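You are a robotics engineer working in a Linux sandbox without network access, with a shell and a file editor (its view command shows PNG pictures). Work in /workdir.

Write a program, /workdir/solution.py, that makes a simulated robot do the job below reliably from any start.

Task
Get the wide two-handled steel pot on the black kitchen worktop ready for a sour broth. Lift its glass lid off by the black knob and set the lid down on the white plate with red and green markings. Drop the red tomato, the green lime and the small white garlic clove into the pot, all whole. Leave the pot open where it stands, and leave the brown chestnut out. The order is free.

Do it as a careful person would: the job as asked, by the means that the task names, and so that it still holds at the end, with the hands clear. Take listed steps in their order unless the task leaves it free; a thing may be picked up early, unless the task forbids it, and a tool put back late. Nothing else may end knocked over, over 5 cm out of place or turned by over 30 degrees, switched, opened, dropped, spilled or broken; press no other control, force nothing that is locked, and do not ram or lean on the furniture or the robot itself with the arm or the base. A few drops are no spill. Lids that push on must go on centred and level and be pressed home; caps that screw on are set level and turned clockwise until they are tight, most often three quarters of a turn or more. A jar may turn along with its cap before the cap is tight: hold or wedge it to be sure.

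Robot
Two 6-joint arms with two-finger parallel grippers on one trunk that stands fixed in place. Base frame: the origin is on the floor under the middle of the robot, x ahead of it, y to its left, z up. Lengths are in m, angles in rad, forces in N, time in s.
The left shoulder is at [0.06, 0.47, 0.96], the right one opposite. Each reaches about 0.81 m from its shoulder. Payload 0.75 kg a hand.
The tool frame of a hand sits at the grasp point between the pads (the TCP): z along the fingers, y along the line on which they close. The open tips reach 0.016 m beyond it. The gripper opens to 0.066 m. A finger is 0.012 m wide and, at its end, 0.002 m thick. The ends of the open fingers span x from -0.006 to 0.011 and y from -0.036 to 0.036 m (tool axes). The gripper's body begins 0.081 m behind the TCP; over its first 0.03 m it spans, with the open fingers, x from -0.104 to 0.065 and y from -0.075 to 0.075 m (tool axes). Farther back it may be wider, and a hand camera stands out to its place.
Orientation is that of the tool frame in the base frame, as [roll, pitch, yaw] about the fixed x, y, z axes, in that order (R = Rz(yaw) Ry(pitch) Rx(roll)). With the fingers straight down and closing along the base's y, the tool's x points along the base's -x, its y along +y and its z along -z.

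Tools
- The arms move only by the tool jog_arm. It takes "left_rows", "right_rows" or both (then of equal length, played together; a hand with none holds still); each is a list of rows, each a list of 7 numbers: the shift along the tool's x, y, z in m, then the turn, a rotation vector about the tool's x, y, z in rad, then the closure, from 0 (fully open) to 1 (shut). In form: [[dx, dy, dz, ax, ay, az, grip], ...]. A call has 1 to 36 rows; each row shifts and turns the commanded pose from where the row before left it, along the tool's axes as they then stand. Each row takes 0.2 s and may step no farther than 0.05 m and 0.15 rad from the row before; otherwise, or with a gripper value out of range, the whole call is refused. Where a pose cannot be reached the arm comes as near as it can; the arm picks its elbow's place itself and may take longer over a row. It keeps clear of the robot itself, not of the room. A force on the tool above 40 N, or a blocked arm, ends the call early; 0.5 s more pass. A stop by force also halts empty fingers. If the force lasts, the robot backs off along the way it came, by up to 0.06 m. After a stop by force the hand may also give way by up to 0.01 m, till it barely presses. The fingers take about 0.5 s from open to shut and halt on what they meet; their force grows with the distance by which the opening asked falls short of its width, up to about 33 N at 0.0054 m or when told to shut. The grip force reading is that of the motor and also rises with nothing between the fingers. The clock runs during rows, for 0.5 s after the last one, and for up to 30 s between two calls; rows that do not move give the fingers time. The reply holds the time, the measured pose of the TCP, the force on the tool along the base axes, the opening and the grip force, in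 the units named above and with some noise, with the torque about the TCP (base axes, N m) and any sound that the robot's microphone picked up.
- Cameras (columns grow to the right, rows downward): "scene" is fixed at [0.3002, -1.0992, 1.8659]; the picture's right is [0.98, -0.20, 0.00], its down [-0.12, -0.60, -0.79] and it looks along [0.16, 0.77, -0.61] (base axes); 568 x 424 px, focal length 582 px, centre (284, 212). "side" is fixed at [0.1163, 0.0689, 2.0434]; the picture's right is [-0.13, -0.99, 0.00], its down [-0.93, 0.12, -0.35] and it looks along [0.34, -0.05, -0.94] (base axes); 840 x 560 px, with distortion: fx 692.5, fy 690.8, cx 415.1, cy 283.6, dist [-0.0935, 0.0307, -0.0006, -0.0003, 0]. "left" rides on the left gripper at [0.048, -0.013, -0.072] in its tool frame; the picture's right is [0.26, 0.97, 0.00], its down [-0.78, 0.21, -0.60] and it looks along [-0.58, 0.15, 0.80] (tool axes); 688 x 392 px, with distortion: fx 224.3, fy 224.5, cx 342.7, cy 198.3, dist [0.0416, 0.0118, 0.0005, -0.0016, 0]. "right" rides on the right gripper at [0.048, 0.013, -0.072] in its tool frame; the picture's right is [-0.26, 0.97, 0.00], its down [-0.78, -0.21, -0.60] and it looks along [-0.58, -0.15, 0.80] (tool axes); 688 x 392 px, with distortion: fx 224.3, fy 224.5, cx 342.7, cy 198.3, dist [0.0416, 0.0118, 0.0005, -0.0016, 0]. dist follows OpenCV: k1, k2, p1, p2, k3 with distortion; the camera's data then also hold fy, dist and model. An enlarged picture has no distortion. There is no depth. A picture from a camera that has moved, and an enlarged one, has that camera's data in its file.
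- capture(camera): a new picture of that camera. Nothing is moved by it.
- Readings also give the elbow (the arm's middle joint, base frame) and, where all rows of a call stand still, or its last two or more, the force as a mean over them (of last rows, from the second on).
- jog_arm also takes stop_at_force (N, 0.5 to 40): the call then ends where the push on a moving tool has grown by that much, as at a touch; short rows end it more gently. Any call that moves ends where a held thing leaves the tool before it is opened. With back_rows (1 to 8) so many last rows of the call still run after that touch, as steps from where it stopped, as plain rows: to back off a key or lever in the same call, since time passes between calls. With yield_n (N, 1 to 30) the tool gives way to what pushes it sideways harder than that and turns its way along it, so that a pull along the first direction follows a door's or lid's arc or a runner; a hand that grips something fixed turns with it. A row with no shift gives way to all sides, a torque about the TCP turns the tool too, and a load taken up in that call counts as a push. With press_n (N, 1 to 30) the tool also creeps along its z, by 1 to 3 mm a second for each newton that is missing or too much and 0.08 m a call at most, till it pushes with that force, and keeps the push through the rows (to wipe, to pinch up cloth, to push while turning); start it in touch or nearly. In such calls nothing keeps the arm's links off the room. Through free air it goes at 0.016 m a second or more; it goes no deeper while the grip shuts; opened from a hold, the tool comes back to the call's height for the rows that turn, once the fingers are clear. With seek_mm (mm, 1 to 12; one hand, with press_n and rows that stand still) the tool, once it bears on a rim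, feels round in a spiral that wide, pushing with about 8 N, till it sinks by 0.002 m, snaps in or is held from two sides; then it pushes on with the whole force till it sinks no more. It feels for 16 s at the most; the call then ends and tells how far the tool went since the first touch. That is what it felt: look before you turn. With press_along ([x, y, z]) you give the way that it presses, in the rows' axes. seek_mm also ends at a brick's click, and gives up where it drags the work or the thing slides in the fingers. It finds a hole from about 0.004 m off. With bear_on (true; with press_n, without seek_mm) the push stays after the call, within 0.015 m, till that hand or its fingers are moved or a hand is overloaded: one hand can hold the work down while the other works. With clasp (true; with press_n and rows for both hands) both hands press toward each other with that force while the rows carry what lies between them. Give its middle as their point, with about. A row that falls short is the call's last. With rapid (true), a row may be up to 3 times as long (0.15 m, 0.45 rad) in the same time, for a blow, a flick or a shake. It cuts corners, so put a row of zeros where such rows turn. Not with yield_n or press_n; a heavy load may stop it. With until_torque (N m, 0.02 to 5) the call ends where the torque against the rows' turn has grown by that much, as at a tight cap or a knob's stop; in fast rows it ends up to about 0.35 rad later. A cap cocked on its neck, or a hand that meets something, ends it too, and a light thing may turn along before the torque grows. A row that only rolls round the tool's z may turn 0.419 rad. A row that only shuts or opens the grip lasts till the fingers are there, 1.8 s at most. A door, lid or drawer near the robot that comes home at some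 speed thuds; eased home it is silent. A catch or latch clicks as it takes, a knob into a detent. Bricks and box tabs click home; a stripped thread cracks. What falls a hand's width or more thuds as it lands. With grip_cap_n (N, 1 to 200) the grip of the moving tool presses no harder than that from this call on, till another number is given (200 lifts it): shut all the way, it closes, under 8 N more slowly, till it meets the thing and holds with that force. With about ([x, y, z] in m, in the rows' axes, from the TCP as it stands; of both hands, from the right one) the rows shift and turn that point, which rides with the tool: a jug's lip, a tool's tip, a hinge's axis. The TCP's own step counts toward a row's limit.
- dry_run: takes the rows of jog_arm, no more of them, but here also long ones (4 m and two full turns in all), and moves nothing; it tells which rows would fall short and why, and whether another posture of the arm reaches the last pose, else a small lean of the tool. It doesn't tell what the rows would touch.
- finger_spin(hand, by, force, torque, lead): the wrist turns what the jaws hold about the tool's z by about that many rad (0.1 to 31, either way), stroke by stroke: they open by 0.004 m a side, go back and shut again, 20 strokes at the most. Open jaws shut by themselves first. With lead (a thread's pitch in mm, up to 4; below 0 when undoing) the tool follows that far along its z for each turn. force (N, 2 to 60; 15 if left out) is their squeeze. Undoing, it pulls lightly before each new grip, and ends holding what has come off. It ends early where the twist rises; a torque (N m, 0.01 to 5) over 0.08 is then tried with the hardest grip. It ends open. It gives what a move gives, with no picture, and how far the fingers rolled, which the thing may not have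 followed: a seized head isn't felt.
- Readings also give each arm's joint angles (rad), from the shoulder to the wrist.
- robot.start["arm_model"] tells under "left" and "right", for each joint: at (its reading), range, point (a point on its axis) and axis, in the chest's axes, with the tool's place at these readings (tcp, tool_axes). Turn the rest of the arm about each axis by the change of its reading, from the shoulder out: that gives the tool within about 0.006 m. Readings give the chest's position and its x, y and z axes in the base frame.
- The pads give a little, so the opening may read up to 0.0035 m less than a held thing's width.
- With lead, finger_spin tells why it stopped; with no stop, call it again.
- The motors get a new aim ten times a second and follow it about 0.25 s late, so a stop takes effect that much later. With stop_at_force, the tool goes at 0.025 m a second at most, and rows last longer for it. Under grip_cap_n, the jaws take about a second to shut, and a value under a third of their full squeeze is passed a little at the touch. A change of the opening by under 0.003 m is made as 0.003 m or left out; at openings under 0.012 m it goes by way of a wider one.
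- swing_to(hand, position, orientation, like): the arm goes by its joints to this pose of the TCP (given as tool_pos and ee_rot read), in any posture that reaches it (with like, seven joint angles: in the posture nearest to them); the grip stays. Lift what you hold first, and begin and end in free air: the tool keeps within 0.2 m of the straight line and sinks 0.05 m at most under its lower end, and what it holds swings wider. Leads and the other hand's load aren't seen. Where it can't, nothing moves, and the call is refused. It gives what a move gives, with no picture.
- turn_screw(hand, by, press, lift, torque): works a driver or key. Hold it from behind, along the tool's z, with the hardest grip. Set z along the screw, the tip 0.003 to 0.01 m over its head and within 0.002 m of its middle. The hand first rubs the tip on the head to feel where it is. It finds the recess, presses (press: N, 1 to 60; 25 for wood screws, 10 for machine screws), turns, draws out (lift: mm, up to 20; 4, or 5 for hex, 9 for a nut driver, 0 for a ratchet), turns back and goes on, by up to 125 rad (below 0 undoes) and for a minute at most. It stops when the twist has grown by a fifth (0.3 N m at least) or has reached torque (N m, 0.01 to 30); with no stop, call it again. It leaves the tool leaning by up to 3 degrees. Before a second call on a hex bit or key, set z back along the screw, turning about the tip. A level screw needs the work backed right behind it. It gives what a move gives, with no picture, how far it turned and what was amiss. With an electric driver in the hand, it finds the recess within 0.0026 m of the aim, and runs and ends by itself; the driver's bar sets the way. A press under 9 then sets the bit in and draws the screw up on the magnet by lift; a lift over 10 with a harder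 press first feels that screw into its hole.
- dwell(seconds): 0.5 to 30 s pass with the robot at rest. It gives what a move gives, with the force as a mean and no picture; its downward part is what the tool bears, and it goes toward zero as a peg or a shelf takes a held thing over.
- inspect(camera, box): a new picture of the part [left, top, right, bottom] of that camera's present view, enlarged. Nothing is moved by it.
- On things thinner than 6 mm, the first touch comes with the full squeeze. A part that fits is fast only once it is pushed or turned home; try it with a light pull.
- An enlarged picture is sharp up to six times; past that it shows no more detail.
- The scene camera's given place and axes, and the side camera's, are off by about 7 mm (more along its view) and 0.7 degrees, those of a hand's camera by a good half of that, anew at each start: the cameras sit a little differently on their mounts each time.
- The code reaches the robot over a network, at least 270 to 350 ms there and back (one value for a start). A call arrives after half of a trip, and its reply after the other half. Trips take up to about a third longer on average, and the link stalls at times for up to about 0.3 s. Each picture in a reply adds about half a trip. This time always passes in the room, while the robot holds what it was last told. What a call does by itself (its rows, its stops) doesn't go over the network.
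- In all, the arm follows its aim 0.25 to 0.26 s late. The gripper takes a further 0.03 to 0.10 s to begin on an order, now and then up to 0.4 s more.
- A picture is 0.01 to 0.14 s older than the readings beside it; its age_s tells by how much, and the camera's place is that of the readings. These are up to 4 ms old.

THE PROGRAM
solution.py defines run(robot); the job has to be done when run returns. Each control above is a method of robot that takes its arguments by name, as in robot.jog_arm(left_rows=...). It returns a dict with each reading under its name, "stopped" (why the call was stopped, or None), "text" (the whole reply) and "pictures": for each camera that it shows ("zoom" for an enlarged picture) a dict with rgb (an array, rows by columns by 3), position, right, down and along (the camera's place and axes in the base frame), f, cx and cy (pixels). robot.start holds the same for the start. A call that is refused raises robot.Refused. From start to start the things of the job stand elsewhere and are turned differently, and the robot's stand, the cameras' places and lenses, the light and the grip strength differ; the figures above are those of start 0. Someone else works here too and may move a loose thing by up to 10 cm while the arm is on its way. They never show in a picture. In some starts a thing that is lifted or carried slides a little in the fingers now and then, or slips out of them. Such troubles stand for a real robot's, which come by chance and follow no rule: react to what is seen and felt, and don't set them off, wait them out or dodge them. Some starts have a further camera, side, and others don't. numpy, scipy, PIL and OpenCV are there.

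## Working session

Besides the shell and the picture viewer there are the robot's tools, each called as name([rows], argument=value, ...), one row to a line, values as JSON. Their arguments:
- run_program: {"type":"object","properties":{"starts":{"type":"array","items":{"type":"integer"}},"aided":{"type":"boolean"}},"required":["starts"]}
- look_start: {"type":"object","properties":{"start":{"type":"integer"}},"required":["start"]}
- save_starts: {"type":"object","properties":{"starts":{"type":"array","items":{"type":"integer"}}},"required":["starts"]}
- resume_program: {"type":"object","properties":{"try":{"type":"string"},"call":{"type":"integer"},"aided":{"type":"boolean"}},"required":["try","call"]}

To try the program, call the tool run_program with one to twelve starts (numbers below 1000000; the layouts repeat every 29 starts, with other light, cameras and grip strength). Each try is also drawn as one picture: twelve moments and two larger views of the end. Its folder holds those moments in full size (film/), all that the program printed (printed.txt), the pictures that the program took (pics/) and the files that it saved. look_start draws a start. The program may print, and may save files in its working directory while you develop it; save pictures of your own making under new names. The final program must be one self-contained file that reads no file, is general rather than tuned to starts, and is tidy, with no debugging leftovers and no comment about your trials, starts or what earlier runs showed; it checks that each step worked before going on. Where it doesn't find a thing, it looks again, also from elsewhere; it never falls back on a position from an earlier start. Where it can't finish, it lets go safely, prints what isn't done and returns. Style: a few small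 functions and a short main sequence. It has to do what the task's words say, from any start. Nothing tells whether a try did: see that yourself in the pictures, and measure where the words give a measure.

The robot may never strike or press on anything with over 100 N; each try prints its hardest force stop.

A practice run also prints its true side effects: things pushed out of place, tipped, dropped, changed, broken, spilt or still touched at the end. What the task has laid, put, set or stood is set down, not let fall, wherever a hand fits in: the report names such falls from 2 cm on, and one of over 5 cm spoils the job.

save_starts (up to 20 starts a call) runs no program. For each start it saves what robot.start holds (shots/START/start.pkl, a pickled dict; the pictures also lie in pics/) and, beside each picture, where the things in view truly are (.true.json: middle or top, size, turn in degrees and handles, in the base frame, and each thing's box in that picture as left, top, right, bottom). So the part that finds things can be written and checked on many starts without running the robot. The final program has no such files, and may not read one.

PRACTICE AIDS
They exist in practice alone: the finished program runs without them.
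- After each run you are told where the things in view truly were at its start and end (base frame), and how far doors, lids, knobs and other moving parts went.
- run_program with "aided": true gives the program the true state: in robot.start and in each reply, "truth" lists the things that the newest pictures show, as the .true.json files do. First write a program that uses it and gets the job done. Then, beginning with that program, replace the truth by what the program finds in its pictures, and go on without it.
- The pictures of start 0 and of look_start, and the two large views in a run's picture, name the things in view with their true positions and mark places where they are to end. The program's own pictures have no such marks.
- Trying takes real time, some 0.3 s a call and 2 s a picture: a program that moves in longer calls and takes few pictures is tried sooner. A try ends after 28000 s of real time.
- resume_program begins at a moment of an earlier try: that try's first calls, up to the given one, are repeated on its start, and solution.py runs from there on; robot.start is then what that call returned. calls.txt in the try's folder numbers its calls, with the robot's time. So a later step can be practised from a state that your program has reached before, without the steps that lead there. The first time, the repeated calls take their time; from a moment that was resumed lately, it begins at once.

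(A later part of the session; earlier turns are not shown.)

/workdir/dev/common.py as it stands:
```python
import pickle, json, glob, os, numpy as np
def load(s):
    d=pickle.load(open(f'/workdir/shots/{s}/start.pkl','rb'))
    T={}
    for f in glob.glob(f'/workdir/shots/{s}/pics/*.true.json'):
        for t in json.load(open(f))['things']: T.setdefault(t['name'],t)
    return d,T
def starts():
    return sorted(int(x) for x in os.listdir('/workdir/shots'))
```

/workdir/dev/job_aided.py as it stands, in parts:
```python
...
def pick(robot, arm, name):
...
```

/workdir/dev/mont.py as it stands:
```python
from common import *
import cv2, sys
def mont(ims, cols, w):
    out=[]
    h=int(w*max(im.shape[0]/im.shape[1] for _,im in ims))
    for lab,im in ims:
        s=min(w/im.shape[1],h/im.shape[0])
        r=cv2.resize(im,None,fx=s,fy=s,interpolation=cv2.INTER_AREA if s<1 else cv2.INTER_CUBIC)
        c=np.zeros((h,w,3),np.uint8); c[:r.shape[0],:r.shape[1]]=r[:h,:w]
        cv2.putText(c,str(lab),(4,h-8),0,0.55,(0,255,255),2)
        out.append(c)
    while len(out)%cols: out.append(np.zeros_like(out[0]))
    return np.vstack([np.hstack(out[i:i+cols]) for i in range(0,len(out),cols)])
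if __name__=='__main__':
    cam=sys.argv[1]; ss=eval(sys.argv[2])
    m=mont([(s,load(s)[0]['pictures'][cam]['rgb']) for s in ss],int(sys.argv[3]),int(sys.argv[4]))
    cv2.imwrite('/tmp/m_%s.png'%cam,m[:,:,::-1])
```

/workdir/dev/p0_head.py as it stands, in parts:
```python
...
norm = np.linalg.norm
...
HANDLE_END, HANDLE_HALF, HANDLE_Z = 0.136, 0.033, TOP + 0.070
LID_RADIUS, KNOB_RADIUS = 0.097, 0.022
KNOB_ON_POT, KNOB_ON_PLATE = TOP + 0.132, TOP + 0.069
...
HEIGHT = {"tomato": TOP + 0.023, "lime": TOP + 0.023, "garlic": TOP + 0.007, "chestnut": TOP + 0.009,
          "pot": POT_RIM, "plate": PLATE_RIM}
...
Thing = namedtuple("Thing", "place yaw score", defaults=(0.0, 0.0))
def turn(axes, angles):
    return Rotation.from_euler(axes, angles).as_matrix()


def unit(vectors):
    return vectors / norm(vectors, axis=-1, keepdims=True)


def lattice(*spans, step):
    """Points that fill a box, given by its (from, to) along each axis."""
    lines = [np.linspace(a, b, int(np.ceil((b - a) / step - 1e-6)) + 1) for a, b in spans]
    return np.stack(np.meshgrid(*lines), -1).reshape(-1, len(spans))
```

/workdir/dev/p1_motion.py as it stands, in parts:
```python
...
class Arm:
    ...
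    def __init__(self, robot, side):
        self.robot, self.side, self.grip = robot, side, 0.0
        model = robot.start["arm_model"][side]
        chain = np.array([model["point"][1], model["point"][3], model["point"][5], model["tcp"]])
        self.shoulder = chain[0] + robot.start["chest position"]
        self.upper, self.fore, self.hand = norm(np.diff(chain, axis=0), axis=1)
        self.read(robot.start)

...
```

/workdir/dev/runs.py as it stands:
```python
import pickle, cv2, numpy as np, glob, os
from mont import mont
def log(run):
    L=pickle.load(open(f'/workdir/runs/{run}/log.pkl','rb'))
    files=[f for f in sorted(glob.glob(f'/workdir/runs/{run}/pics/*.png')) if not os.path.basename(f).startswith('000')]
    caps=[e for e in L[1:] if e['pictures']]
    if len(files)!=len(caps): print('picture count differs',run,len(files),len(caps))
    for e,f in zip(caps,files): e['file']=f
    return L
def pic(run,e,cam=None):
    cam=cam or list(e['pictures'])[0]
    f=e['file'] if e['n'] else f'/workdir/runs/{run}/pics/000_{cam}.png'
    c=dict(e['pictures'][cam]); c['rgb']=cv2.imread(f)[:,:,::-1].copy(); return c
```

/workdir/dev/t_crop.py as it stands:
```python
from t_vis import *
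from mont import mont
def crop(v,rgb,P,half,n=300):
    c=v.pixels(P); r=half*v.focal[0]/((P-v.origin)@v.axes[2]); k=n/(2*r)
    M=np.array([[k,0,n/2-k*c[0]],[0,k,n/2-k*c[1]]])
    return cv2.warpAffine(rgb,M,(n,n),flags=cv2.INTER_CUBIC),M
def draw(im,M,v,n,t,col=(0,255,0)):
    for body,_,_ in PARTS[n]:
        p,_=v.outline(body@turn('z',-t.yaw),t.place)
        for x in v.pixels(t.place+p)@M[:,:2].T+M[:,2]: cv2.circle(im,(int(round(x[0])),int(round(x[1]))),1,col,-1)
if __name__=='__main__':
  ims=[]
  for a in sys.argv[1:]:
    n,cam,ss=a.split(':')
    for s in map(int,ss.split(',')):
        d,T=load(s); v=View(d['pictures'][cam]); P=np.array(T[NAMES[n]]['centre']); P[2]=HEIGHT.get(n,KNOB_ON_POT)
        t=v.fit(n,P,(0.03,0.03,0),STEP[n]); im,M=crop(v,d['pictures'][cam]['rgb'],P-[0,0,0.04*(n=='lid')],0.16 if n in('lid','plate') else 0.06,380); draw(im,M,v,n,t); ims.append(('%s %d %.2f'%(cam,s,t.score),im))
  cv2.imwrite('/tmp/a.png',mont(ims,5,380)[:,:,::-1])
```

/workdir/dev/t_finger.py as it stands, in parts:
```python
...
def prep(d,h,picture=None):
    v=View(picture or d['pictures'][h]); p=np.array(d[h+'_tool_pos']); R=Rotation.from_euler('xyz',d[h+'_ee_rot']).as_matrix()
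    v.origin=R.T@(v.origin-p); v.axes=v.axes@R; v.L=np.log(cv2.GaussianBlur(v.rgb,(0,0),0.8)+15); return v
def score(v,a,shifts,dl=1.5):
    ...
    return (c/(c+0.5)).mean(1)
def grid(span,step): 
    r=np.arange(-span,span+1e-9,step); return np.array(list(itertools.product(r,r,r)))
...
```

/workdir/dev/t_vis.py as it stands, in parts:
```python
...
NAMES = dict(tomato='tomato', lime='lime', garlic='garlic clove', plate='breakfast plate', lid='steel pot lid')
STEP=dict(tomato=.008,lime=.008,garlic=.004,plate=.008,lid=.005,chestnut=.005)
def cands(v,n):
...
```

```bash
cd /workdir/dev; cat > p2_view.py <<'E'


# ---------------------------------------------------------------- seeing

def lathe(*profile, stretch=1.0):
    """Points on a round body, from the (radius, height) pairs of its profile in mm."""
    a = np.linspace(0, 2 * np.pi, 40, endpoint=False)
    return np.vstack([np.c_[stretch * r * np.cos(a), r * np.sin(a), 0 * a + z] for r, z in profile]) / 1000


def mostly(steps, axis):
    return np.maximum(steps, 0).mean(axis)


OVAL = [(np.cos(a), np.sin(a)) for a in np.linspace(-1.4, 1.4, 9)]
CAP, CLOVE = lathe((7, -9), (22, -4), (20, 5)), lathe((4, -7), (9, -2), (8, 5), (2, 15))
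# The convex parts of each thing: the shade in which a part stands out, the width of its edge,
# and whether the contrast counts along most of its outline, all round, or by how it varies.
PARTS = {
    "tomato": [(lathe((12, -23), (22, -17), (29, -1), (25.5, 14), (8, 22)), "red", 0, mostly)],
    "lime": [(lathe(*np.multiply(OVAL, (23.5, 23)), stretch=1.23), "green", 0, mostly)],
    "garlic": [(CLOVE, "white", 0, mostly), (CLOVE, "white", 0.008, np.min)],
    "clove": [(CLOVE, "light", 0, mostly)],
    "chestnut": [(lathe(*np.multiply(OVAL, (13, 9))), "brown", 0.004, np.mean)],
    "plate": [(lathe((102, 0)), "light", 0.005, mostly), (lathe((62, -8)), "tint", 0.02, np.std)],
    "lid": [(CAP, "dark", 0.006, np.mean), (lathe((95, -47)), "light", 0.007, mostly)],
    "knob": [(CAP, "dark", 0, mostly), (lathe((7, -26), (7, -9)), "dark", 0, mostly)],
    "pot": [(lathe((96, 0)), "light", 0.003, mostly), (lathe((88, 0)), "dark", 0.003, mostly)],
}


class View:
    """A picture with its camera; shift corrects the camera's given place."""

    def __init__(self, picture, shift=0.0):
        self.origin = np.array(picture["position"]) + shift
        self.axes = np.array([picture["right"], picture["down"], picture["along"]])
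        self.focal = np.array([picture["f"], picture.get("fy", picture["f"])])
        self.centre = np.array([picture["cx"], picture["cy"]])
        self.dist = picture.get("dist", np.zeros(5))
        r, g, b = cv2.split(cv2.GaussianBlur(picture["rgb"].astype(np.float32), (0, 0), 0.7))
        least, most = (np.log(pick([r, g, b], axis=0) + 15) for pick in (np.min, np.max))
        shades = {"red": (r - np.maximum(g, b)) / 80, "green": (g - (r + b) / 2) / 40, "tint": (r - g) / 20,
                  "brown": (np.minimum(r, 2.2 * g) - g - abs(g - b)) / 25, "light": least, "dark": -most}
        # Each shade as it is measured inside and outside of an outline.
        self.shades = {name: (image, image) for name, image in shades.items()} | {"white": (least, most)}

    def pixels(self, points):
        x, y, z = np.moveaxis((points - self.origin) @ self.axes.T, -1, 0)
        x, y = np.clip([x, y] / np.maximum(z, 1e-3), -3, 3)
        (k1, k2, p1, p2, _), r2 = self.dist, x * x + y * y
        gain = 1 + k1 * r2 + k2 * r2 * r2 + 2 * (p1 * y + p2 * x)
        return np.stack([x * gain + p2 * r2, y * gain + p1 * r2], -1) * self.focal + self.centre

    def outline(self, body, place, count=36):
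        """Points spread along the outline of a convex body at that place, and the way out at each."""
        flat = unit(place + body - self.origin) @ np.linalg.svd([place - self.origin])[2][1:].T
        hull = cv2.convexHull((1000 * flat).astype(np.float32), returnPoints=False).ravel()
        hull = np.r_[hull, hull[0]]
        run = np.r_[0, np.cumsum(norm(np.diff(flat[hull], axis=0), axis=1))]
        points = np.array([np.interp(np.arange(count) * run[-1] / count, run, c) for c in body[hull].T]).T
        out = unit(np.cross(np.roll(points, -1, 0) - np.roll(points, 1, 0), place + points - self.origin))
        return points, out * np.sign(np.sum(out * (points - points.mean(0))))

    def steps(self, shade, points, out, places, edge):
        """For each place and point, how much more of the shade lies inside than outside, from -1 to 1."""
        edge = max(edge, 1.2 * norm(places.mean(0) - self.origin) / self.focal[0])
        inner, outer = (cv2.remap(image, self.pixels(places[:, None] + points + s * out).astype(np.float32),
                                  None, cv2.INTER_LINEAR, borderValue=np.nan)
                        for image, s in zip(self.shades[shade], (-edge, edge)))
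        step = np.nan_to_num(inner - outer)
        return step / (abs(step) + 0.5)

    def match(self, name, places, yaw, blur):
        """The one of the places at which the thing's outline fits the picture best."""
        scores = [pool(self.steps(shade, *self.outline(body @ turn("z", -yaw), places.mean(0)), places, max(blur, edge)), 1)
                  for body, shade, edge, pool in PARTS[name]]
        score = (np.mean(scores, axis=0) + np.min(scores, axis=0)) / 2
        return Thing(places[score.argmax()], yaw, score.max())

    def fit(self, name, place, span, step):
        """The thing's best fit within span (x, y, z) of that place, found in ever finer steps."""
        span = np.array(span)
        while step > 0.0004:
            places = place + lattice(*zip(-span, span), step=step)
            yaws = np.radians(range(0, 180, 15)) if name == "lime" and step < 0.005 else [0.0]
            thing = surest(self.match(name, places, yaw, 0.8 * step) for yaw in yaws)
            place, span, step = thing.place, np.minimum(span, 1.5 * step), step / 2
        return thing


def surest(things):
    return max(things, key=lambda thing: thing.score, default=None)


def camera_shift(picture, pose):
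    """How far a hand camera truly sits from its given place, in the tool's axes, judged by the open fingers."""
    view, (place, axes), shift = View(picture), pose, np.zeros(3)
    edges = np.array([[(-8.6, 33, -24), (-1.4, 33, 16)], [(-1.4, 33, 16), (8.2, 33, 16)], [(8.2, 35, 16), (14.6, 44.7, -12)]])
    edges = np.vstack([edges, edges * [1, -1, 1]]) / 1000 @ axes.T + place
    points = np.vstack([np.linspace(a, b, 12) for a, b in edges])
    out = unit(np.cross(np.repeat(edges[:, 1] - edges[:, 0], 12, axis=0), points - view.origin))
    for span, step in ((0.014, 0.001), (0.0015, 0.0003)):
        shifts = shift + lattice(*[(-span, span)] * 3, step=step)
        steps = view.steps("dark", points - place, out, place - shifts @ axes.T, 0.0007)
        shift = shifts[abs(steps).mean(1).argmax()]
    return shift
E
cat > t_cal.py <<'E'
from t_vis import *
import t_finger as F
a=np.array([-0.0014,0.18,0.0082,0.23,0.345]); D=[]
for s in starts():
    d,T=load(s)
    for h in ('left','right'):
        sh=camera_shift(d['pictures'][h],(np.array(d[h+'_tool_pos']),turn('xyz',d[h+'_ee_rot'])))
        old=-F.fit(F.prep(d,h),a)[0]; D.append(sh-old)
        if norm(sh-old)>0.0015: print(s,h,(1000*sh).round(1),(1000*old).round(1))
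print(np.median(D,0)*1000,np.std(D,0)*1000)
E
sed -i 's/^def grid/def grid/' t_finger.py; sed -i "s/v.L=np.log(cv2.GaussianBlur(v.rgb/v.rgb=(picture or d['pictures'][h])['rgb'].astype('f4'); v.L=np.log(cv2.GaussianBlur(v.rgb/" t_finger.py
export OMP_NUM_THREADS=1 OPENBLAS_NUM_THREADS=1; (python t_vis.py garlic,tomato,lime,plate,lid > /tmp/o1 2>&1 &  python t_cal.py > /tmp/o2 2>&1; wait; cat /tmp/o1 /tmp/o2)
```

```text
garlic scene true [0.   0.51 0.66 0.7  0.74] false [0.29 0.36 0.45 0.52] err mean [ 0.4 -0.4] sd [10.1  9.9] max 31.0 1.18s yaw [49. 86.]
   low true [(0, 0.0), (35, 0.0), (3, 0.49), (47, 0.51), (23, 0.54), (6, 0.56)]
   high false [(23, 0.52, [0.75, 0.51]), (3, 0.47, [0.78, 0.31]), (25, 0.45, [0.64, 0.1]), (51, 0.45, [0.6, 0.62]), (41, 0.44, [0.77, -0.09])]
garlic side true [0.   0.17 0.54 0.63 0.7 ] false [0.27 0.36 0.45 0.53] err mean [-1.3  1.1] sd [6.6 6.2] max 20.0 1.12s yaw [49. 86.]
   low true [(29, 0.0), (58, 0.14), (6, 0.17), (9, 0.17), (35, 0.31), (15, 0.41)]
   high false [(43, 0.53, [0.63, 0.67]), (22, 0.49, [0.71, 0.65]), (3, 0.46, [0.72, 0.65]), (40, 0.45, [0.77, 0.42]), (32, 0.44, [0.61, 0.66])]
tomato scene true [0.43 0.47 0.59 0.62 0.68] false [0.15 0.18 0.21 0.23] err mean [ 0.9 -2. ] sd [10.6 10.2] max 27.0 0.27s yaw [35. 78.]
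   low true [(47, 0.43), (3, 0.44), (23, 0.47), (35, 0.47), (51, 0.48), (0, 0.5)]
   high false [(57, 0.23, [0.63, -0.23]), (39, 0.23, [0.55, -0.41]), (55, 0.23, [0.49, -0.21]), (46, 0.21, [0.68, -0.42]), (24, 0.2, [0.51, -0.03])]
tomato side true [0.45 0.54 0.58 0.6  0.67] false [0.12 0.14 0.16 0.18] err mean [-1.1  0.8] sd [6.2 5.6] max 18.0 0.30s yaw [35. 78.]
   low true [(56, 0.45), (3, 0.52), (15, 0.54), (29, 0.54), (44, 0.55), (58, 0.55)]
   high false [(31, 0.18, [0.48, -0.09]), (24, 0.17, [0.5, -0.15]), (55, 0.16, [0.49, -0.25]), (53, 0.16, [0.5, -0.18]), (19, 0.16, [0.52, -0.24])]
lime scene true [0.52 0.55 0.61 0.66 0.73] false [0.17 0.2  0.22 0.24] err mean [-0.3 -1.5] sd [10.2 10.8] max 32.0 1.36s yaw [ 6. 19.]
   low true [(3, 0.52), (47, 0.55), (23, 0.55), (6, 0.55), (35, 0.56), (0, 0.57)]
   high false [(32, 0.24, [0.64, -0.46]), (39, 0.22, [0.67, -0.44]), (26, 0.22, [0.65, -0.48]), (46, 0.22, [0.58, -0.51]), (38, 0.21, [0.55, -0.38])]
lime side true [0.48 0.53 0.58 0.61 0.68] false [0.15 0.17 0.19 0.22] err mean [-1.7  0. ] sd [6.4 6. ] max 18.0 1.07s yaw [ 4. 11.]
   low true [(37, 0.48), (10, 0.52), (3, 0.52), (51, 0.53), (23, 0.55), (38, 0.55)]
   high false [(32, 0.22, [0.49, -0.17]), (0, 0.21, [0.54, -0.42]), (55, 0.19, [0.54, -0.46]), (27, 0.19, [0.5, 0.15]), (18, 0.19, [0.67, -0.29])]
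plate scene true [0.   0.4  0.45 0.51 0.61] false [0.29 0.31 0.34 0.36] err mean [0.  0.2] sd [12.3 13.8] max 37.0 0.26s yaw [88. 90.]
   low true [(14, 0.0), (31, 0.38), (12, 0.39), (37, 0.4), (42, 0.41), (6, 0.42)]
   high false [(39, 0.36, [0.62, -0.19]), (48, 0.36, [0.63, -0.03]), (0, 0.35, [0.61, -0.1]), (34, 0.34, [0.61, -0.06]), (8, 0.34, [0.51, 0.17])]
plate side true [0.52 0.55 0.56 0.59 0.65] false [0.34 0.39 0.41 0.42] err mean [-1.5  0.4] sd [6.3 6.1] max 18.0 0.29s yaw [88. 90.]
   low true [(35, 0.52), (29, 0.53), (56, 0.53), (38, 0.55), (14, 0.55), (53, 0.55)]
   high false [(5, 0.42, [0.64, -0.1]), (50, 0.42, [0.59, -0.14]), (54, 0.41, [0.6, 0.05]), (24, 0.41, [0.68, -0.12]), (18, 0.41, [0.61, 0.05])]
lid scene true [0.35 0.37 0.44 0.52 0.67] false [0.24 0.27 0.3  0.31] err mean [ 1.8 -3.6] sd [11.4 11.3] max 35.0 0.41s yaw [88. 90.]
   low true [(12, 0.35), (14, 0.35), (31, 0.37), (19, 0.37), (9, 0.38), (52, 0.38)]
   high false [(51, 0.31, [0.51, 0.62]), (40, 0.31, [0.61, -0.68]), (45, 0.3, [0.81, -0.54]), (3, 0.3, [0.61, 0.62]), (54, 0.29, [0.5, -0.51])]
lid side true [0.5  0.54 0.58 0.63 0.7 ] false [0.26 0.28 0.3  0.31] err mean [-1.3 -0.5] sd [6.1 5.3] max 17.0 0.39s yaw [88. 90.]
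   low true [(35, 0.5), (6, 0.53), (2, 0.53), (56, 0.54), (45, 0.55), (23, 0.56)]
   high false [(50, 0.31, [0.62, -0.65]), (49, 0.31, [0.63, -0.53]), (25, 0.3, [0.64, -0.41]), (31, 0.3, [0.63, -0.48]), (18, 0.3, [0.63, -0.52])]
7 left [1.7 3.3 1.9] [2.3 3.  0.4]
10 right [-4.  -2.3  4.3] [-3.3 -2.7  1.6]
11 right [10.4  5.7 10.3] [ 0.7  7.  -4.7]
15 right [-0.3  1.3 -5.7] [ 0.3  1.  -8.3]
16 left [-0.3  2.3  3.9] [0.  1.7 2.4]
19 left [ 3.3 -1.6 -3.9] [ 3.7 -2.  -5.7]
21 right [-2.6 -1.3  2.2] [-2.  -1.3  0.7]
25 right [-4.3 -1.   2.2] [-4.  -1.   0.7]
38 left [-2.  -1.3  2.4] [-1.6 -1.7  0.9]
51 right [-0.7  2.  10. ] [ 3.7  0.  -0.4]
57 left [-4.  -3.   3.6] [-3.7 -3.3  2.1]
[-1.25767452e-14 -6.50521303e-15  4.50000000e-01] [1.00093151 0.30849095 1.72970594]
```

```bash
cd /workdir/dev; python - <<'E'
from t_vis import *
for s in range(29):
    d,T=load(s); P=np.array(T['steel pot']['centre']); L=np.array(T['breakfast plate']['centre']); yaw=np.radians(T['steel pot']['yaw'])
    x,y,_=abs((L-P)@turn('z',yaw)); g=np.hypot(max(x-HANDLE_END,0),max(y-HANDLE_HALF,0))-LID_RADIUS
    print(s,'pot',P[:2],'reach %.3f'%np.hypot(P[0]-.06,P[1]+.47),'plate',L[:2],'wall gap %.0f handle gap %.0f'%(1000*(norm((L-P)[:2])-.192),1000*g),'garlic',T['garlic clove']['centre'][:2],'lime',T['lime']['centre'][:2],'tom',T['tomato']['centre'][:2], load(s+29)[1]['steel pot']['centre'][:2])
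E
cat > t_hand.py <<'E'
from t_crop import *
from runs import *
HN=dict(tomato='tomato',lime='lime',garlic='clove',lid='knob')
def pose_of(e,h): return np.array(e[h+'_tool_pos']),turn('xyz',e[h+'_ee_rot'])
if __name__=='__main__':
  ims=[]
  for r in ('005_start0','005_start18'):
    L=log(r); sh={h:camera_shift(pic(r,L[0],h),pose_of(L[0],h)) for h in ('left','right')}; truth={}
    for e in L:
        for t in e.get('truth') or []: truth[t['name']]=t
        if e['tag'] and e['tag'][1] in HN and not isinstance(e['tag'][2],str):
            h,n,dd=e['tag']; m=[x for x in L[:e['n']] if h+'_tool_pos' in x][-1]; p,R=pose_of(m,h); c=pic(r,e); v=View(c,R@sh[h])
            P=np.array(truth[NAMES[n]]['centre']); P[2]=HEIGHT.get(n,KNOB_ON_POT)
            t0=time.time(); t=v.fit(HN[n],P+[0.01,0.01,0],(0.036,0.036,0.024),0.004 if n in('garlic','lid') else 0.006)
            print(r,h,n,dd,'%.2f'%t.score,'read-true',(1000*(t.place-P)).round(1),'tool',(1000*R.T@(t.place-p)).round(1),'%.1fs'%(time.time()-t0),np.degrees(t.yaw).round() if n=='lime' else '')
            im,M=crop(v,(255*(c['rgb']/255)**0.7).astype('u1'),t.place,0.05 if n!='garlic' else 0.025,300); draw(im,M,v,HN[n],t); ims.append(('%s %s %.2f'%(n,dd,t.score),im))
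  cv2.imwrite('/tmp/a.png',mont(ims,7,270)[:,:,::-1])
E
sed -i 's/for body,_,_ in PARTS/for body,*_ in PARTS/' t_crop.py; python t_hand.py
```

```text
0 pot [ 0.585 -0.148] reach 0.616 plate [ 0.59  -0.358] wall gap 18 handle gap 80 garlic [0.497, 0.397] lime [0.52, 0.159] tom [0.622, 0.056] [0.585, -0.148]
1 pot [ 0.6   -0.126] reach 0.640 plate [ 0.59  -0.376] wall gap 58 handle gap 119 garlic [0.702, 0.34] lime [0.651, 0.253] tom [0.588, 0.054] [0.6, -0.126]
2 pot [ 0.585 -0.092] reach 0.647 plate [ 0.59  -0.302] wall gap 18 handle gap 80 garlic [0.547, 0.339] lime [0.543, 0.266] tom [0.632, 0.062] [0.585, -0.092]
3 pot [ 0.585 -0.184] reach 0.598 plate [ 0.626 -0.432] wall gap 59 handle gap 118 garlic [0.582, 0.428] lime [0.56, 0.166] tom [0.578, 0.032] [0.585, -0.184]
4 pot [ 0.664 -0.172] reach 0.674 plate [ 0.599 -0.418] wall gap 62 handle gap 108 garlic [0.679, 0.363] lime [0.64, 0.159] tom [0.529, -0.001] [0.664, -0.172]
5 pot [ 0.613 -0.092] reach 0.670 plate [ 0.59  -0.345] wall gap 62 handle gap 124 garlic [0.577, 0.244] lime [0.642, 0.113] tom [0.546, 0.13] [0.613, -0.092]
6 pot [ 0.585 -0.148] reach 0.616 plate [ 0.59  -0.358] wall gap 18 handle gap 80 garlic [0.498, 0.347] lime [0.535, 0.209] tom [0.581, 0.057] [0.585, -0.148]
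7 pot [ 0.619 -0.086] reach 0.678 plate [ 0.59  -0.369] wall gap 92 handle gap 114 garlic [0.617, 0.322] lime [0.685, 0.249] tom [0.575, 0.205] [0.619, -0.086]
8 pot [ 0.656 -0.101] reach 0.701 plate [ 0.59 -0.35] wall gap 66 handle gap 98 garlic [0.637, 0.253] lime [0.525, 0.196] tom [0.557, 0.093] [0.656, -0.101]
9 pot [ 0.607 -0.09 ] reach 0.666 plate [ 0.59 -0.31] wall gap 29 handle gap 89 garlic [0.502, 0.323] lime [0.626, 0.317] tom [0.627, 0.155] [0.607, -0.09]
10 pot [ 0.585 -0.141] reach 0.620 plate [ 0.61  -0.392] wall gap 60 handle gap 121 garlic [0.6, 0.386] lime [0.519, 0.111] tom [0.592, 0.01] [0.585, -0.141]
11 pot [ 0.616 -0.244] reach 0.600 plate [ 0.59  -0.463] wall gap 29 handle gap 90 garlic [0.521, 0.251] lime [0.612, 0.084] tom [0.579, -0.002] [0.616, -0.244]
12 pot [ 0.585 -0.16 ] reach 0.610 plate [ 0.59 -0.37] wall gap 18 handle gap 80 garlic [0.63, 0.312] lime [0.611, 0.211] tom [0.557, 0.091] [0.585, -0.16]
13 pot [ 0.636 -0.075] reach 0.698 plate [ 0.602 -0.31 ] wall gap 45 handle gap 96 garlic [0.614, 0.413] lime [0.577, 0.234] tom [0.608, 0.128] [0.636, -0.075]
14 pot [ 0.637 -0.166] reach 0.652 plate [ 0.576 -0.408] wall gap 58 handle gap 114 garlic [0.582, 0.407] lime [0.588, 0.077] tom [0.538, -0.005] [0.637, -0.166]
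15 pot [ 0.662 -0.104] reach 0.705 plate [ 0.607 -0.326] wall gap 37 handle gap 96 garlic [0.512, 0.372] lime [0.629, 0.16] tom [0.511, 0.098] [0.662, -0.104]
16 pot [ 0.585 -0.028] reach 0.686 plate [ 0.599 -0.296] wall gap 76 handle gap 138 garlic [0.644, 0.36] lime [0.56, 0.322] tom [0.549, 0.166] [0.585, -0.028]
17 pot [ 0.686 -0.144] reach 0.706 plate [ 0.615 -0.419] wall gap 92 handle gap 153 garlic [0.606, 0.301] lime [0.56, 0.19] tom [0.57, 0.105] [0.686, -0.144]
18 pot [0.602 0.041] reach 0.745 plate [ 0.619 -0.28 ] wall gap 129 handle gap 191 garlic [0.608, 0.372] lime [0.62, 0.271] tom [0.525, 0.217] [0.602, 0.041]
19 pot [0.602 0.02 ] reach 0.731 plate [ 0.578 -0.272] wall gap 101 handle gap 125 garlic [0.645, 0.462] lime [0.56, 0.33] tom [0.577, 0.227] [0.602, 0.02]
20 pot [ 0.585 -0.134] reach 0.623 plate [ 0.59  -0.344] wall gap 18 handle gap 80 garlic [0.518, 0.272] lime [0.633, 0.156] tom [0.585, 0.083] [0.585, -0.134]
21 pot [ 0.585 -0.139] reach 0.621 plate [ 0.618 -0.405] wall gap 76 handle gap 136 garlic [0.599, 0.352] lime [0.587, 0.178] tom [0.583, 0.061] [0.585, -0.139]
22 pot [ 0.585 -0.214] reach 0.584 plate [ 0.605 -0.479] wall gap 74 handle gap 135 garlic [0.62, 0.32] lime [0.551, 0.033] tom [0.641, -0.039] [0.585, -0.214]
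23 pot [ 0.585 -0.073] reach 0.658 plate [ 0.602 -0.298] wall gap 34 handle gap 95 garlic [0.53, 0.334] lime [0.562, 0.184] tom [0.663, 0.107] [0.585, -0.073]
24 pot [ 0.656 -0.126] reach 0.688 plate [ 0.665 -0.417] wall gap 99 handle gap 58 garlic [0.655, 0.374] lime [0.61, 0.217] tom [0.673, 0.111] [0.656, -0.126]
25 pot [0.594 0.045] reach 0.742 plate [ 0.59  -0.245] wall gap 98 handle gap 54 garlic [0.631, 0.391] lime [0.644, 0.323] tom [0.622, 0.237] [0.594, 0.045]
26 pot [ 0.693 -0.149] reach 0.710 plate [ 0.642 -0.43 ] wall gap 94 handle gap 151 garlic [0.654, 0.423] lime [0.634, 0.136] tom [0.636, 0.022] [0.693, -0.149]
27 pot [ 0.585 -0.057] reach 0.668 plate [ 0.59  -0.267] wall gap 18 handle gap 80 garlic [0.592, 0.39] lime [0.61, 0.315] tom [0.516, 0.148] [0.585, -0.057]
28 pot [ 0.647 -0.043] reach 0.726 plate [ 0.571 -0.278] wall gap 55 handle gap 105 garlic [0.596, 0.388] lime [0.531, 0.233] tom [0.569, 0.13] [0.647, -0.043]
005_start0 right lid 0.14 0.28 read-true [ 46.   11.  -23.5] tool [-73.8 -14.8 175.4] 0.1s 
005_start0 right lid 0.07 0.28 read-true [ 45.5   9.5 -21.5] tool [-39.5 -16.5 109.5] 0.1s 
005_start0 right lid 0.03 0.30 read-true [ 29.5   3.  -16. ] tool [-16.4 -13.6  56.5] 0.1s 
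005_start0 right lid 0 0.22 read-true [11.  -2.5 -8.5] tool [ 2.8 -7.1 10.9] 0.1s 
005_start0 left garlic 0.1 0.71 read-true [ 0.5  2.  -7.5] tool [ 10.2   0.6 123.3] 0.1s 
005_start0 left garlic 0.1 0.71 read-true [ 0.   1.5 -6.5] tool [  2.    1.  117.5] 0.0s 
005_start0 left garlic 0.06 0.66 read-true [ 3.5  1.5 -7.5] tool [ 1.3  2.3 80.7] 0.0s 
005_start0 left garlic 0.03 0.64 read-true [ 1.5  1.5 -4.5] tool [ 0.1  2.2 46.9] 0.0s 
005_start0 left garlic 0 0.54 read-true [ 4.5  1.5 -4.5] tool [ 1.4  1.2 19.6] 0.0s 
005_start0 left lime 0.1 0.64 read-true [-2.7  7.8  2.2] tool [-8.6  1.  78.1] 0.1s 60.0
005_start0 left lime 0.1 0.64 read-true [-2.   7.8  3. ] tool [ 7.1 -3.8 94.9] 0.1s 60.0
005_start0 left lime 0.06 0.62 read-true [-1.3  6.3  1.5] tool [ 4.4 -1.5 56.1] 0.2s 60.0
005_start0 left lime 0.03 0.57 read-true [0.2 5.5 1.5] tool [ 4.3 -1.  26. ] 0.3s 75.0
005_start0 left lime 0 0.58 read-true [ 0.2  3.3 -0.8] tool [ 0.7  1.8 -5.1] 0.3s 75.0
005_start0 left tomato 0.1 0.37 read-true [ 7.8 -2.7 -3. ] tool [36.9 35.4 62.7] 0.0s 
005_start0 left tomato 0.1 0.55 read-true [-3.5  6.3 -0. ] tool [ 4.4  3.7 97.4] 0.0s 
005_start0 left tomato 0.06 0.50 read-true [ 0.2  4.8 -3.8] tool [ 4.3  4.5 62. ] 0.0s 
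005_start0 left tomato 0.03 0.47 read-true [ 1.  4. -3.] tool [ 5.1  3.3 31.9] 0.0s 
005_start0 left tomato 0 0.49 read-true [ 2.5  3.3 -3. ] tool [1.7 4.2 1.5] 0.0s 
005_start18 right lid 0.14 0.43 read-true [13.5 31.   5.5] tool [-63.6  14.5 158.4] 0.1s 
005_start18 right lid 0.07 0.41 read-true [ 5.  22.5  5. ] tool [-35.   13.3  80.8] 0.1s 
005_start18 right lid 0.03 0.39 read-true [ 1.  17.5  5. ] tool [-20.6  11.8  37.9] 0.2s 
005_start18 right lid 0 0.38 read-true [-2.5 14.   6. ] tool [-17.2  12.    4.6] 0.1s 
005_start18 left garlic 0.1 0.70 read-true [ 7.5 -1.5 -5.5] tool [ -0.2  -2.5 128.6] 0.1s 
005_start18 left garlic 0.1 0.68 read-true [ 7.5 -1.5 -6. ] tool [ -0.6   0.3 122.8] 0.1s 
005_start18 left garlic 0.06 0.68 read-true [ 0. -2.  1.] tool [ 2.  -0.5 72.8] 0.1s 
005_start18 left garlic 0.03 0.65 read-true [ 2.  -3.5 -1. ] tool [-0.9 -3.7 45.5] 0.1s 
005_start18 left garlic 0 0.57 read-true [ 1.5 -3.5 -1. ] tool [ 2.8 -2.6 15.3] 0.1s 
005_start18 left lime 0.1 0.69 read-true [-3.5  2.5 -3. ] tool [  1.6   0.9 101.3] 0.2s 165.0
005_start18 left lime 0.1 0.70 read-true [-4.2  2.5 -2.2] tool [  3.5  -1.2 100.8] 0.2s 165.0
005_start18 left lime 0.06 0.68 read-true [-5.   1.7 -0.8] tool [ 5.  -1.5 57.7] 0.1s 150.0
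005_start18 left lime 0.03 0.67 read-true [-4.3 -0.5 -2.2] tool [ 3.  -4.  28.5] 0.1s 150.0
005_start18 left lime 0 0.67 read-true [-4.2 -1.2 -1.5] tool [ 3.5 -4.2 -1. ] 0.2s 150.0
005_start18 left tomato 0.1 0.57 read-true [-4.3  1.   7.5] tool [-1.3 -1.8 98.8] 0.0s 
005_start18 left tomato 0.1 0.56 read-true [-2.8  1.   6.8] tool [-0.9 -0.9 93. ] 0.0s 
005_start18 left tomato 0.06 0.54 read-true [-0.5 -2.   0.7] tool [-1.3 -2.6 60.1] 0.0s 
005_start18 left tomato 0.03 0.47 read-true [-2. -2.  3.] tool [ 0.3 -2.2 27.6] 0.0s 
005_start18 left tomato 0 0.48 read-true [-1.2 -3.5  1.5] tool [-1.3 -4.7 -2.6] 0.0s 
```

View /tmp/a.png

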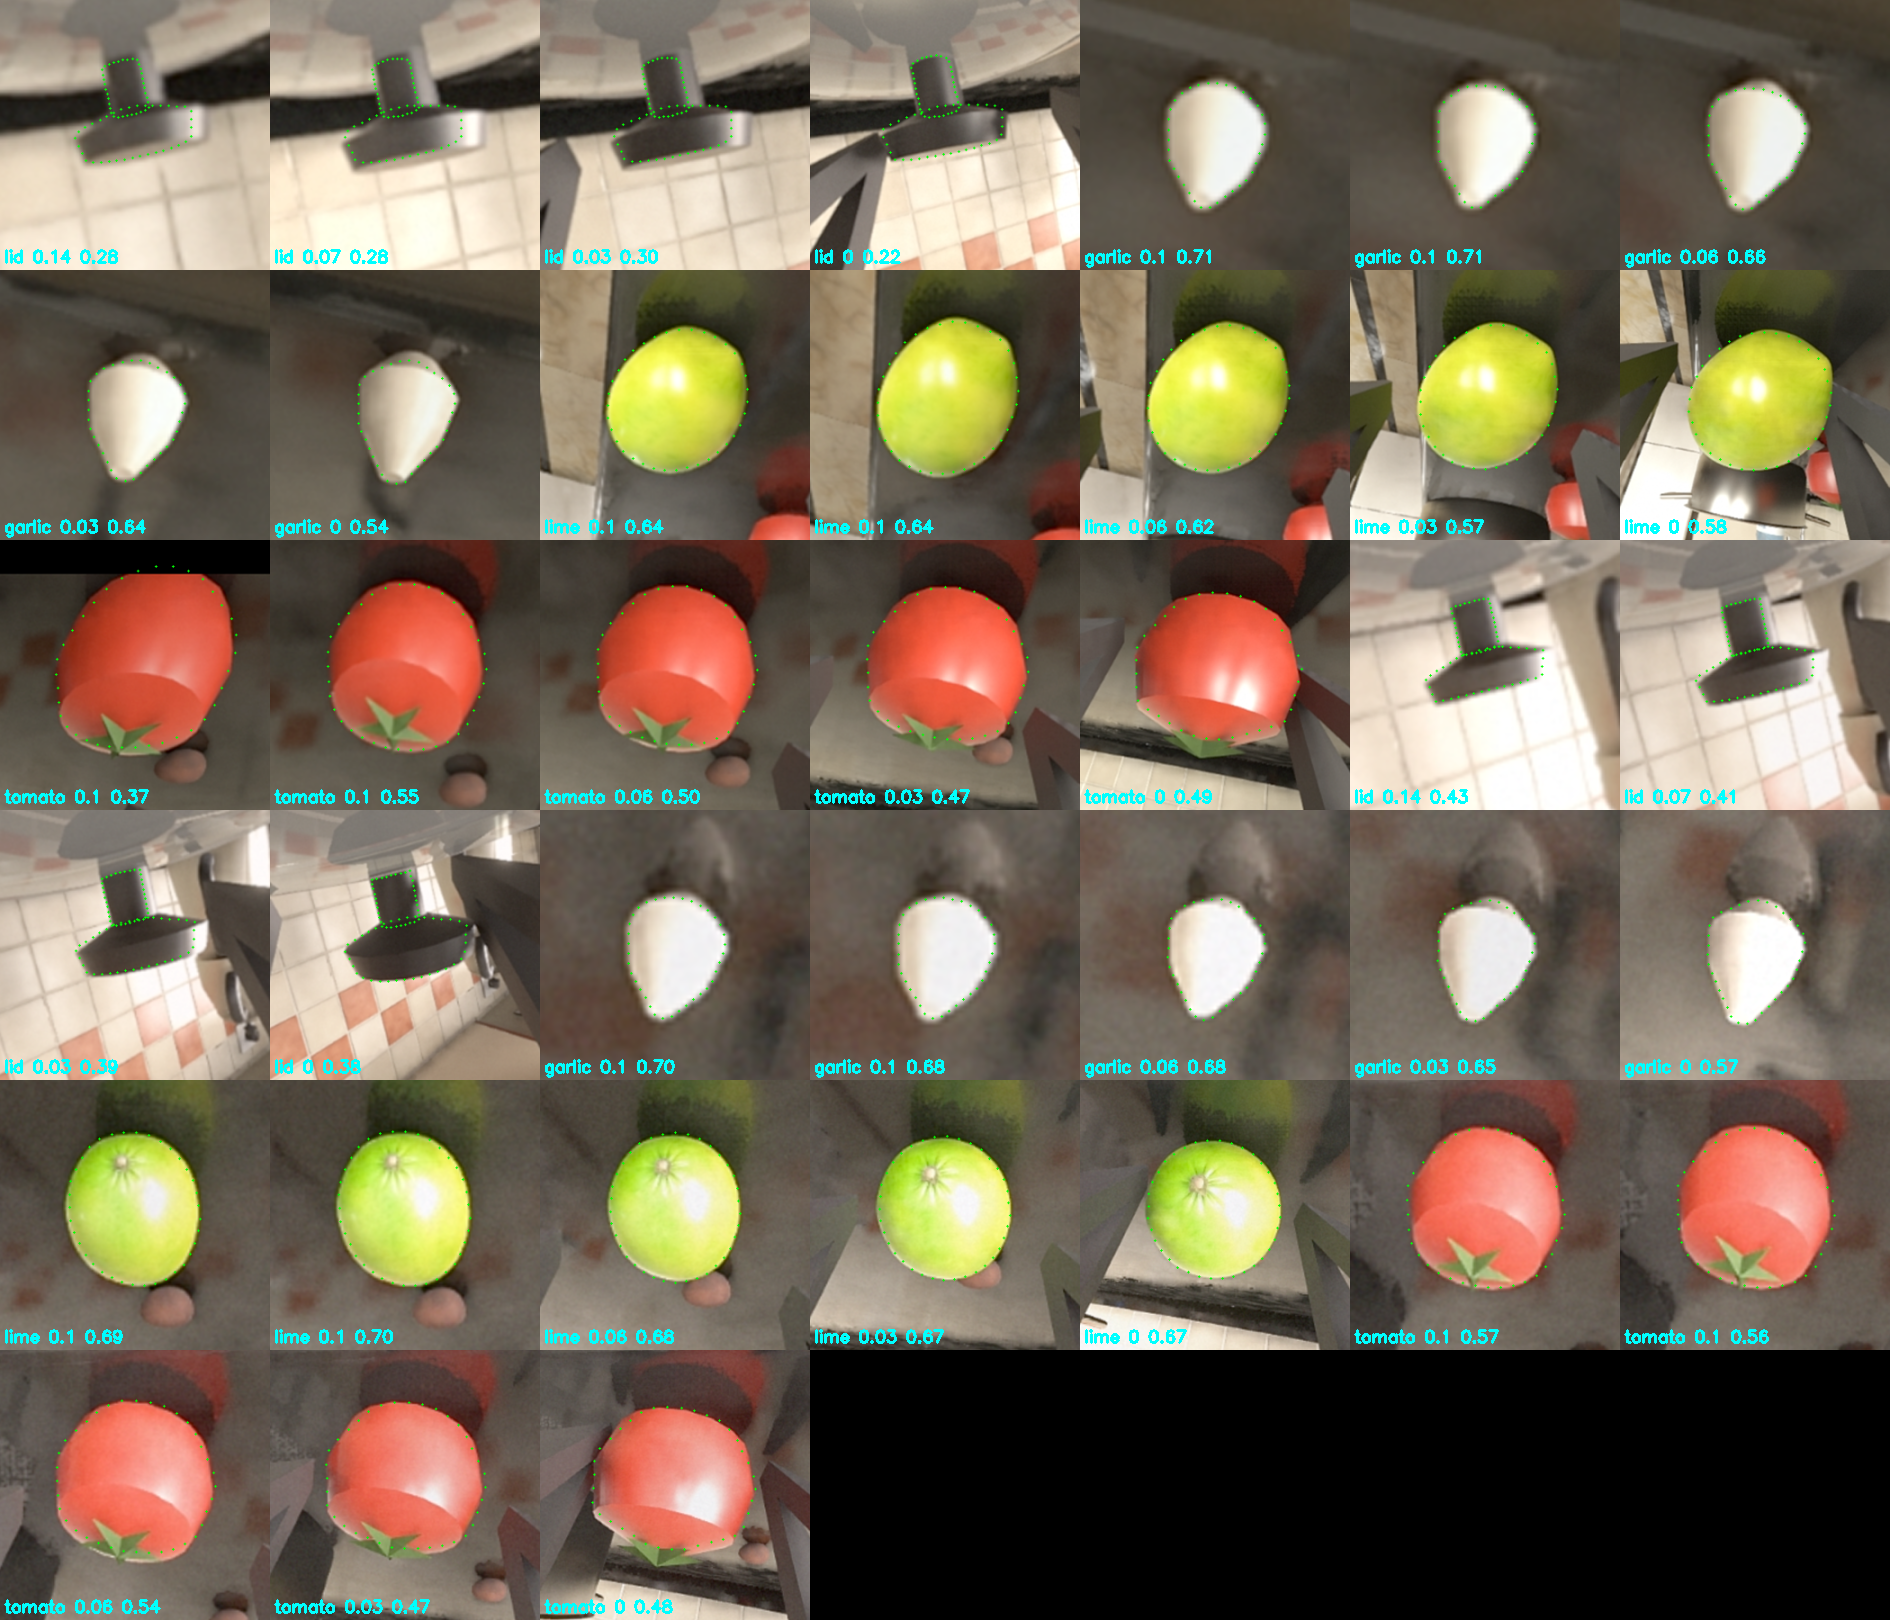

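```bash
cd /workdir/dev; cat > t_l.py <<'E'
from t_hand import *
ims=[]
for r in ('005_start0','005_start18'):
    L=log(r); sh={h:camera_shift(pic(r,L[0],h),pose_of(L[0],h)) for h in ('left','right')}; truth={}
    for e in L:
        for t in e.get('truth') or []: truth[t['name']]=t
        if e['tag'] and e['tag'][1]=='lid' and e['tag'][2] in (0.14,0.07):
            h,n,dd=e['tag']; m=[x for x in L[:e['n']] if h+'_tool_pos' in x][-1]; p,R=pose_of(m,h); c=pic(r,e); v=View(c,R@sh[h])
            P=np.array(truth[NAMES[n]]['centre']); P[2]=KNOB_ON_POT; print(v.origin-P)
            im=cv2.resize((255*(c['rgb']/255)**0.8).astype('u1'),None,fx=2,fy=2,interpolation=cv2.INTER_CUBIC); M=np.array([[2,0,.5],[0,2,.5]])
            draw(im,M,v,'lid',Thing(P)); ims.append((dd,im[:480,200:1200][::-1,::-1].copy()))
cv2.imwrite('/tmp/a.png',mont(ims,2,1000)[:,:,::-1])
E
python t_l.py
```

```text
[-0.20201622 -0.11090917  0.0255786 ]
[-0.14085724 -0.07241289  0.01606742]
[-0.17204108 -0.14200485  0.0053203 ]
[-0.12251574 -0.09250744 -0.00437951]
```

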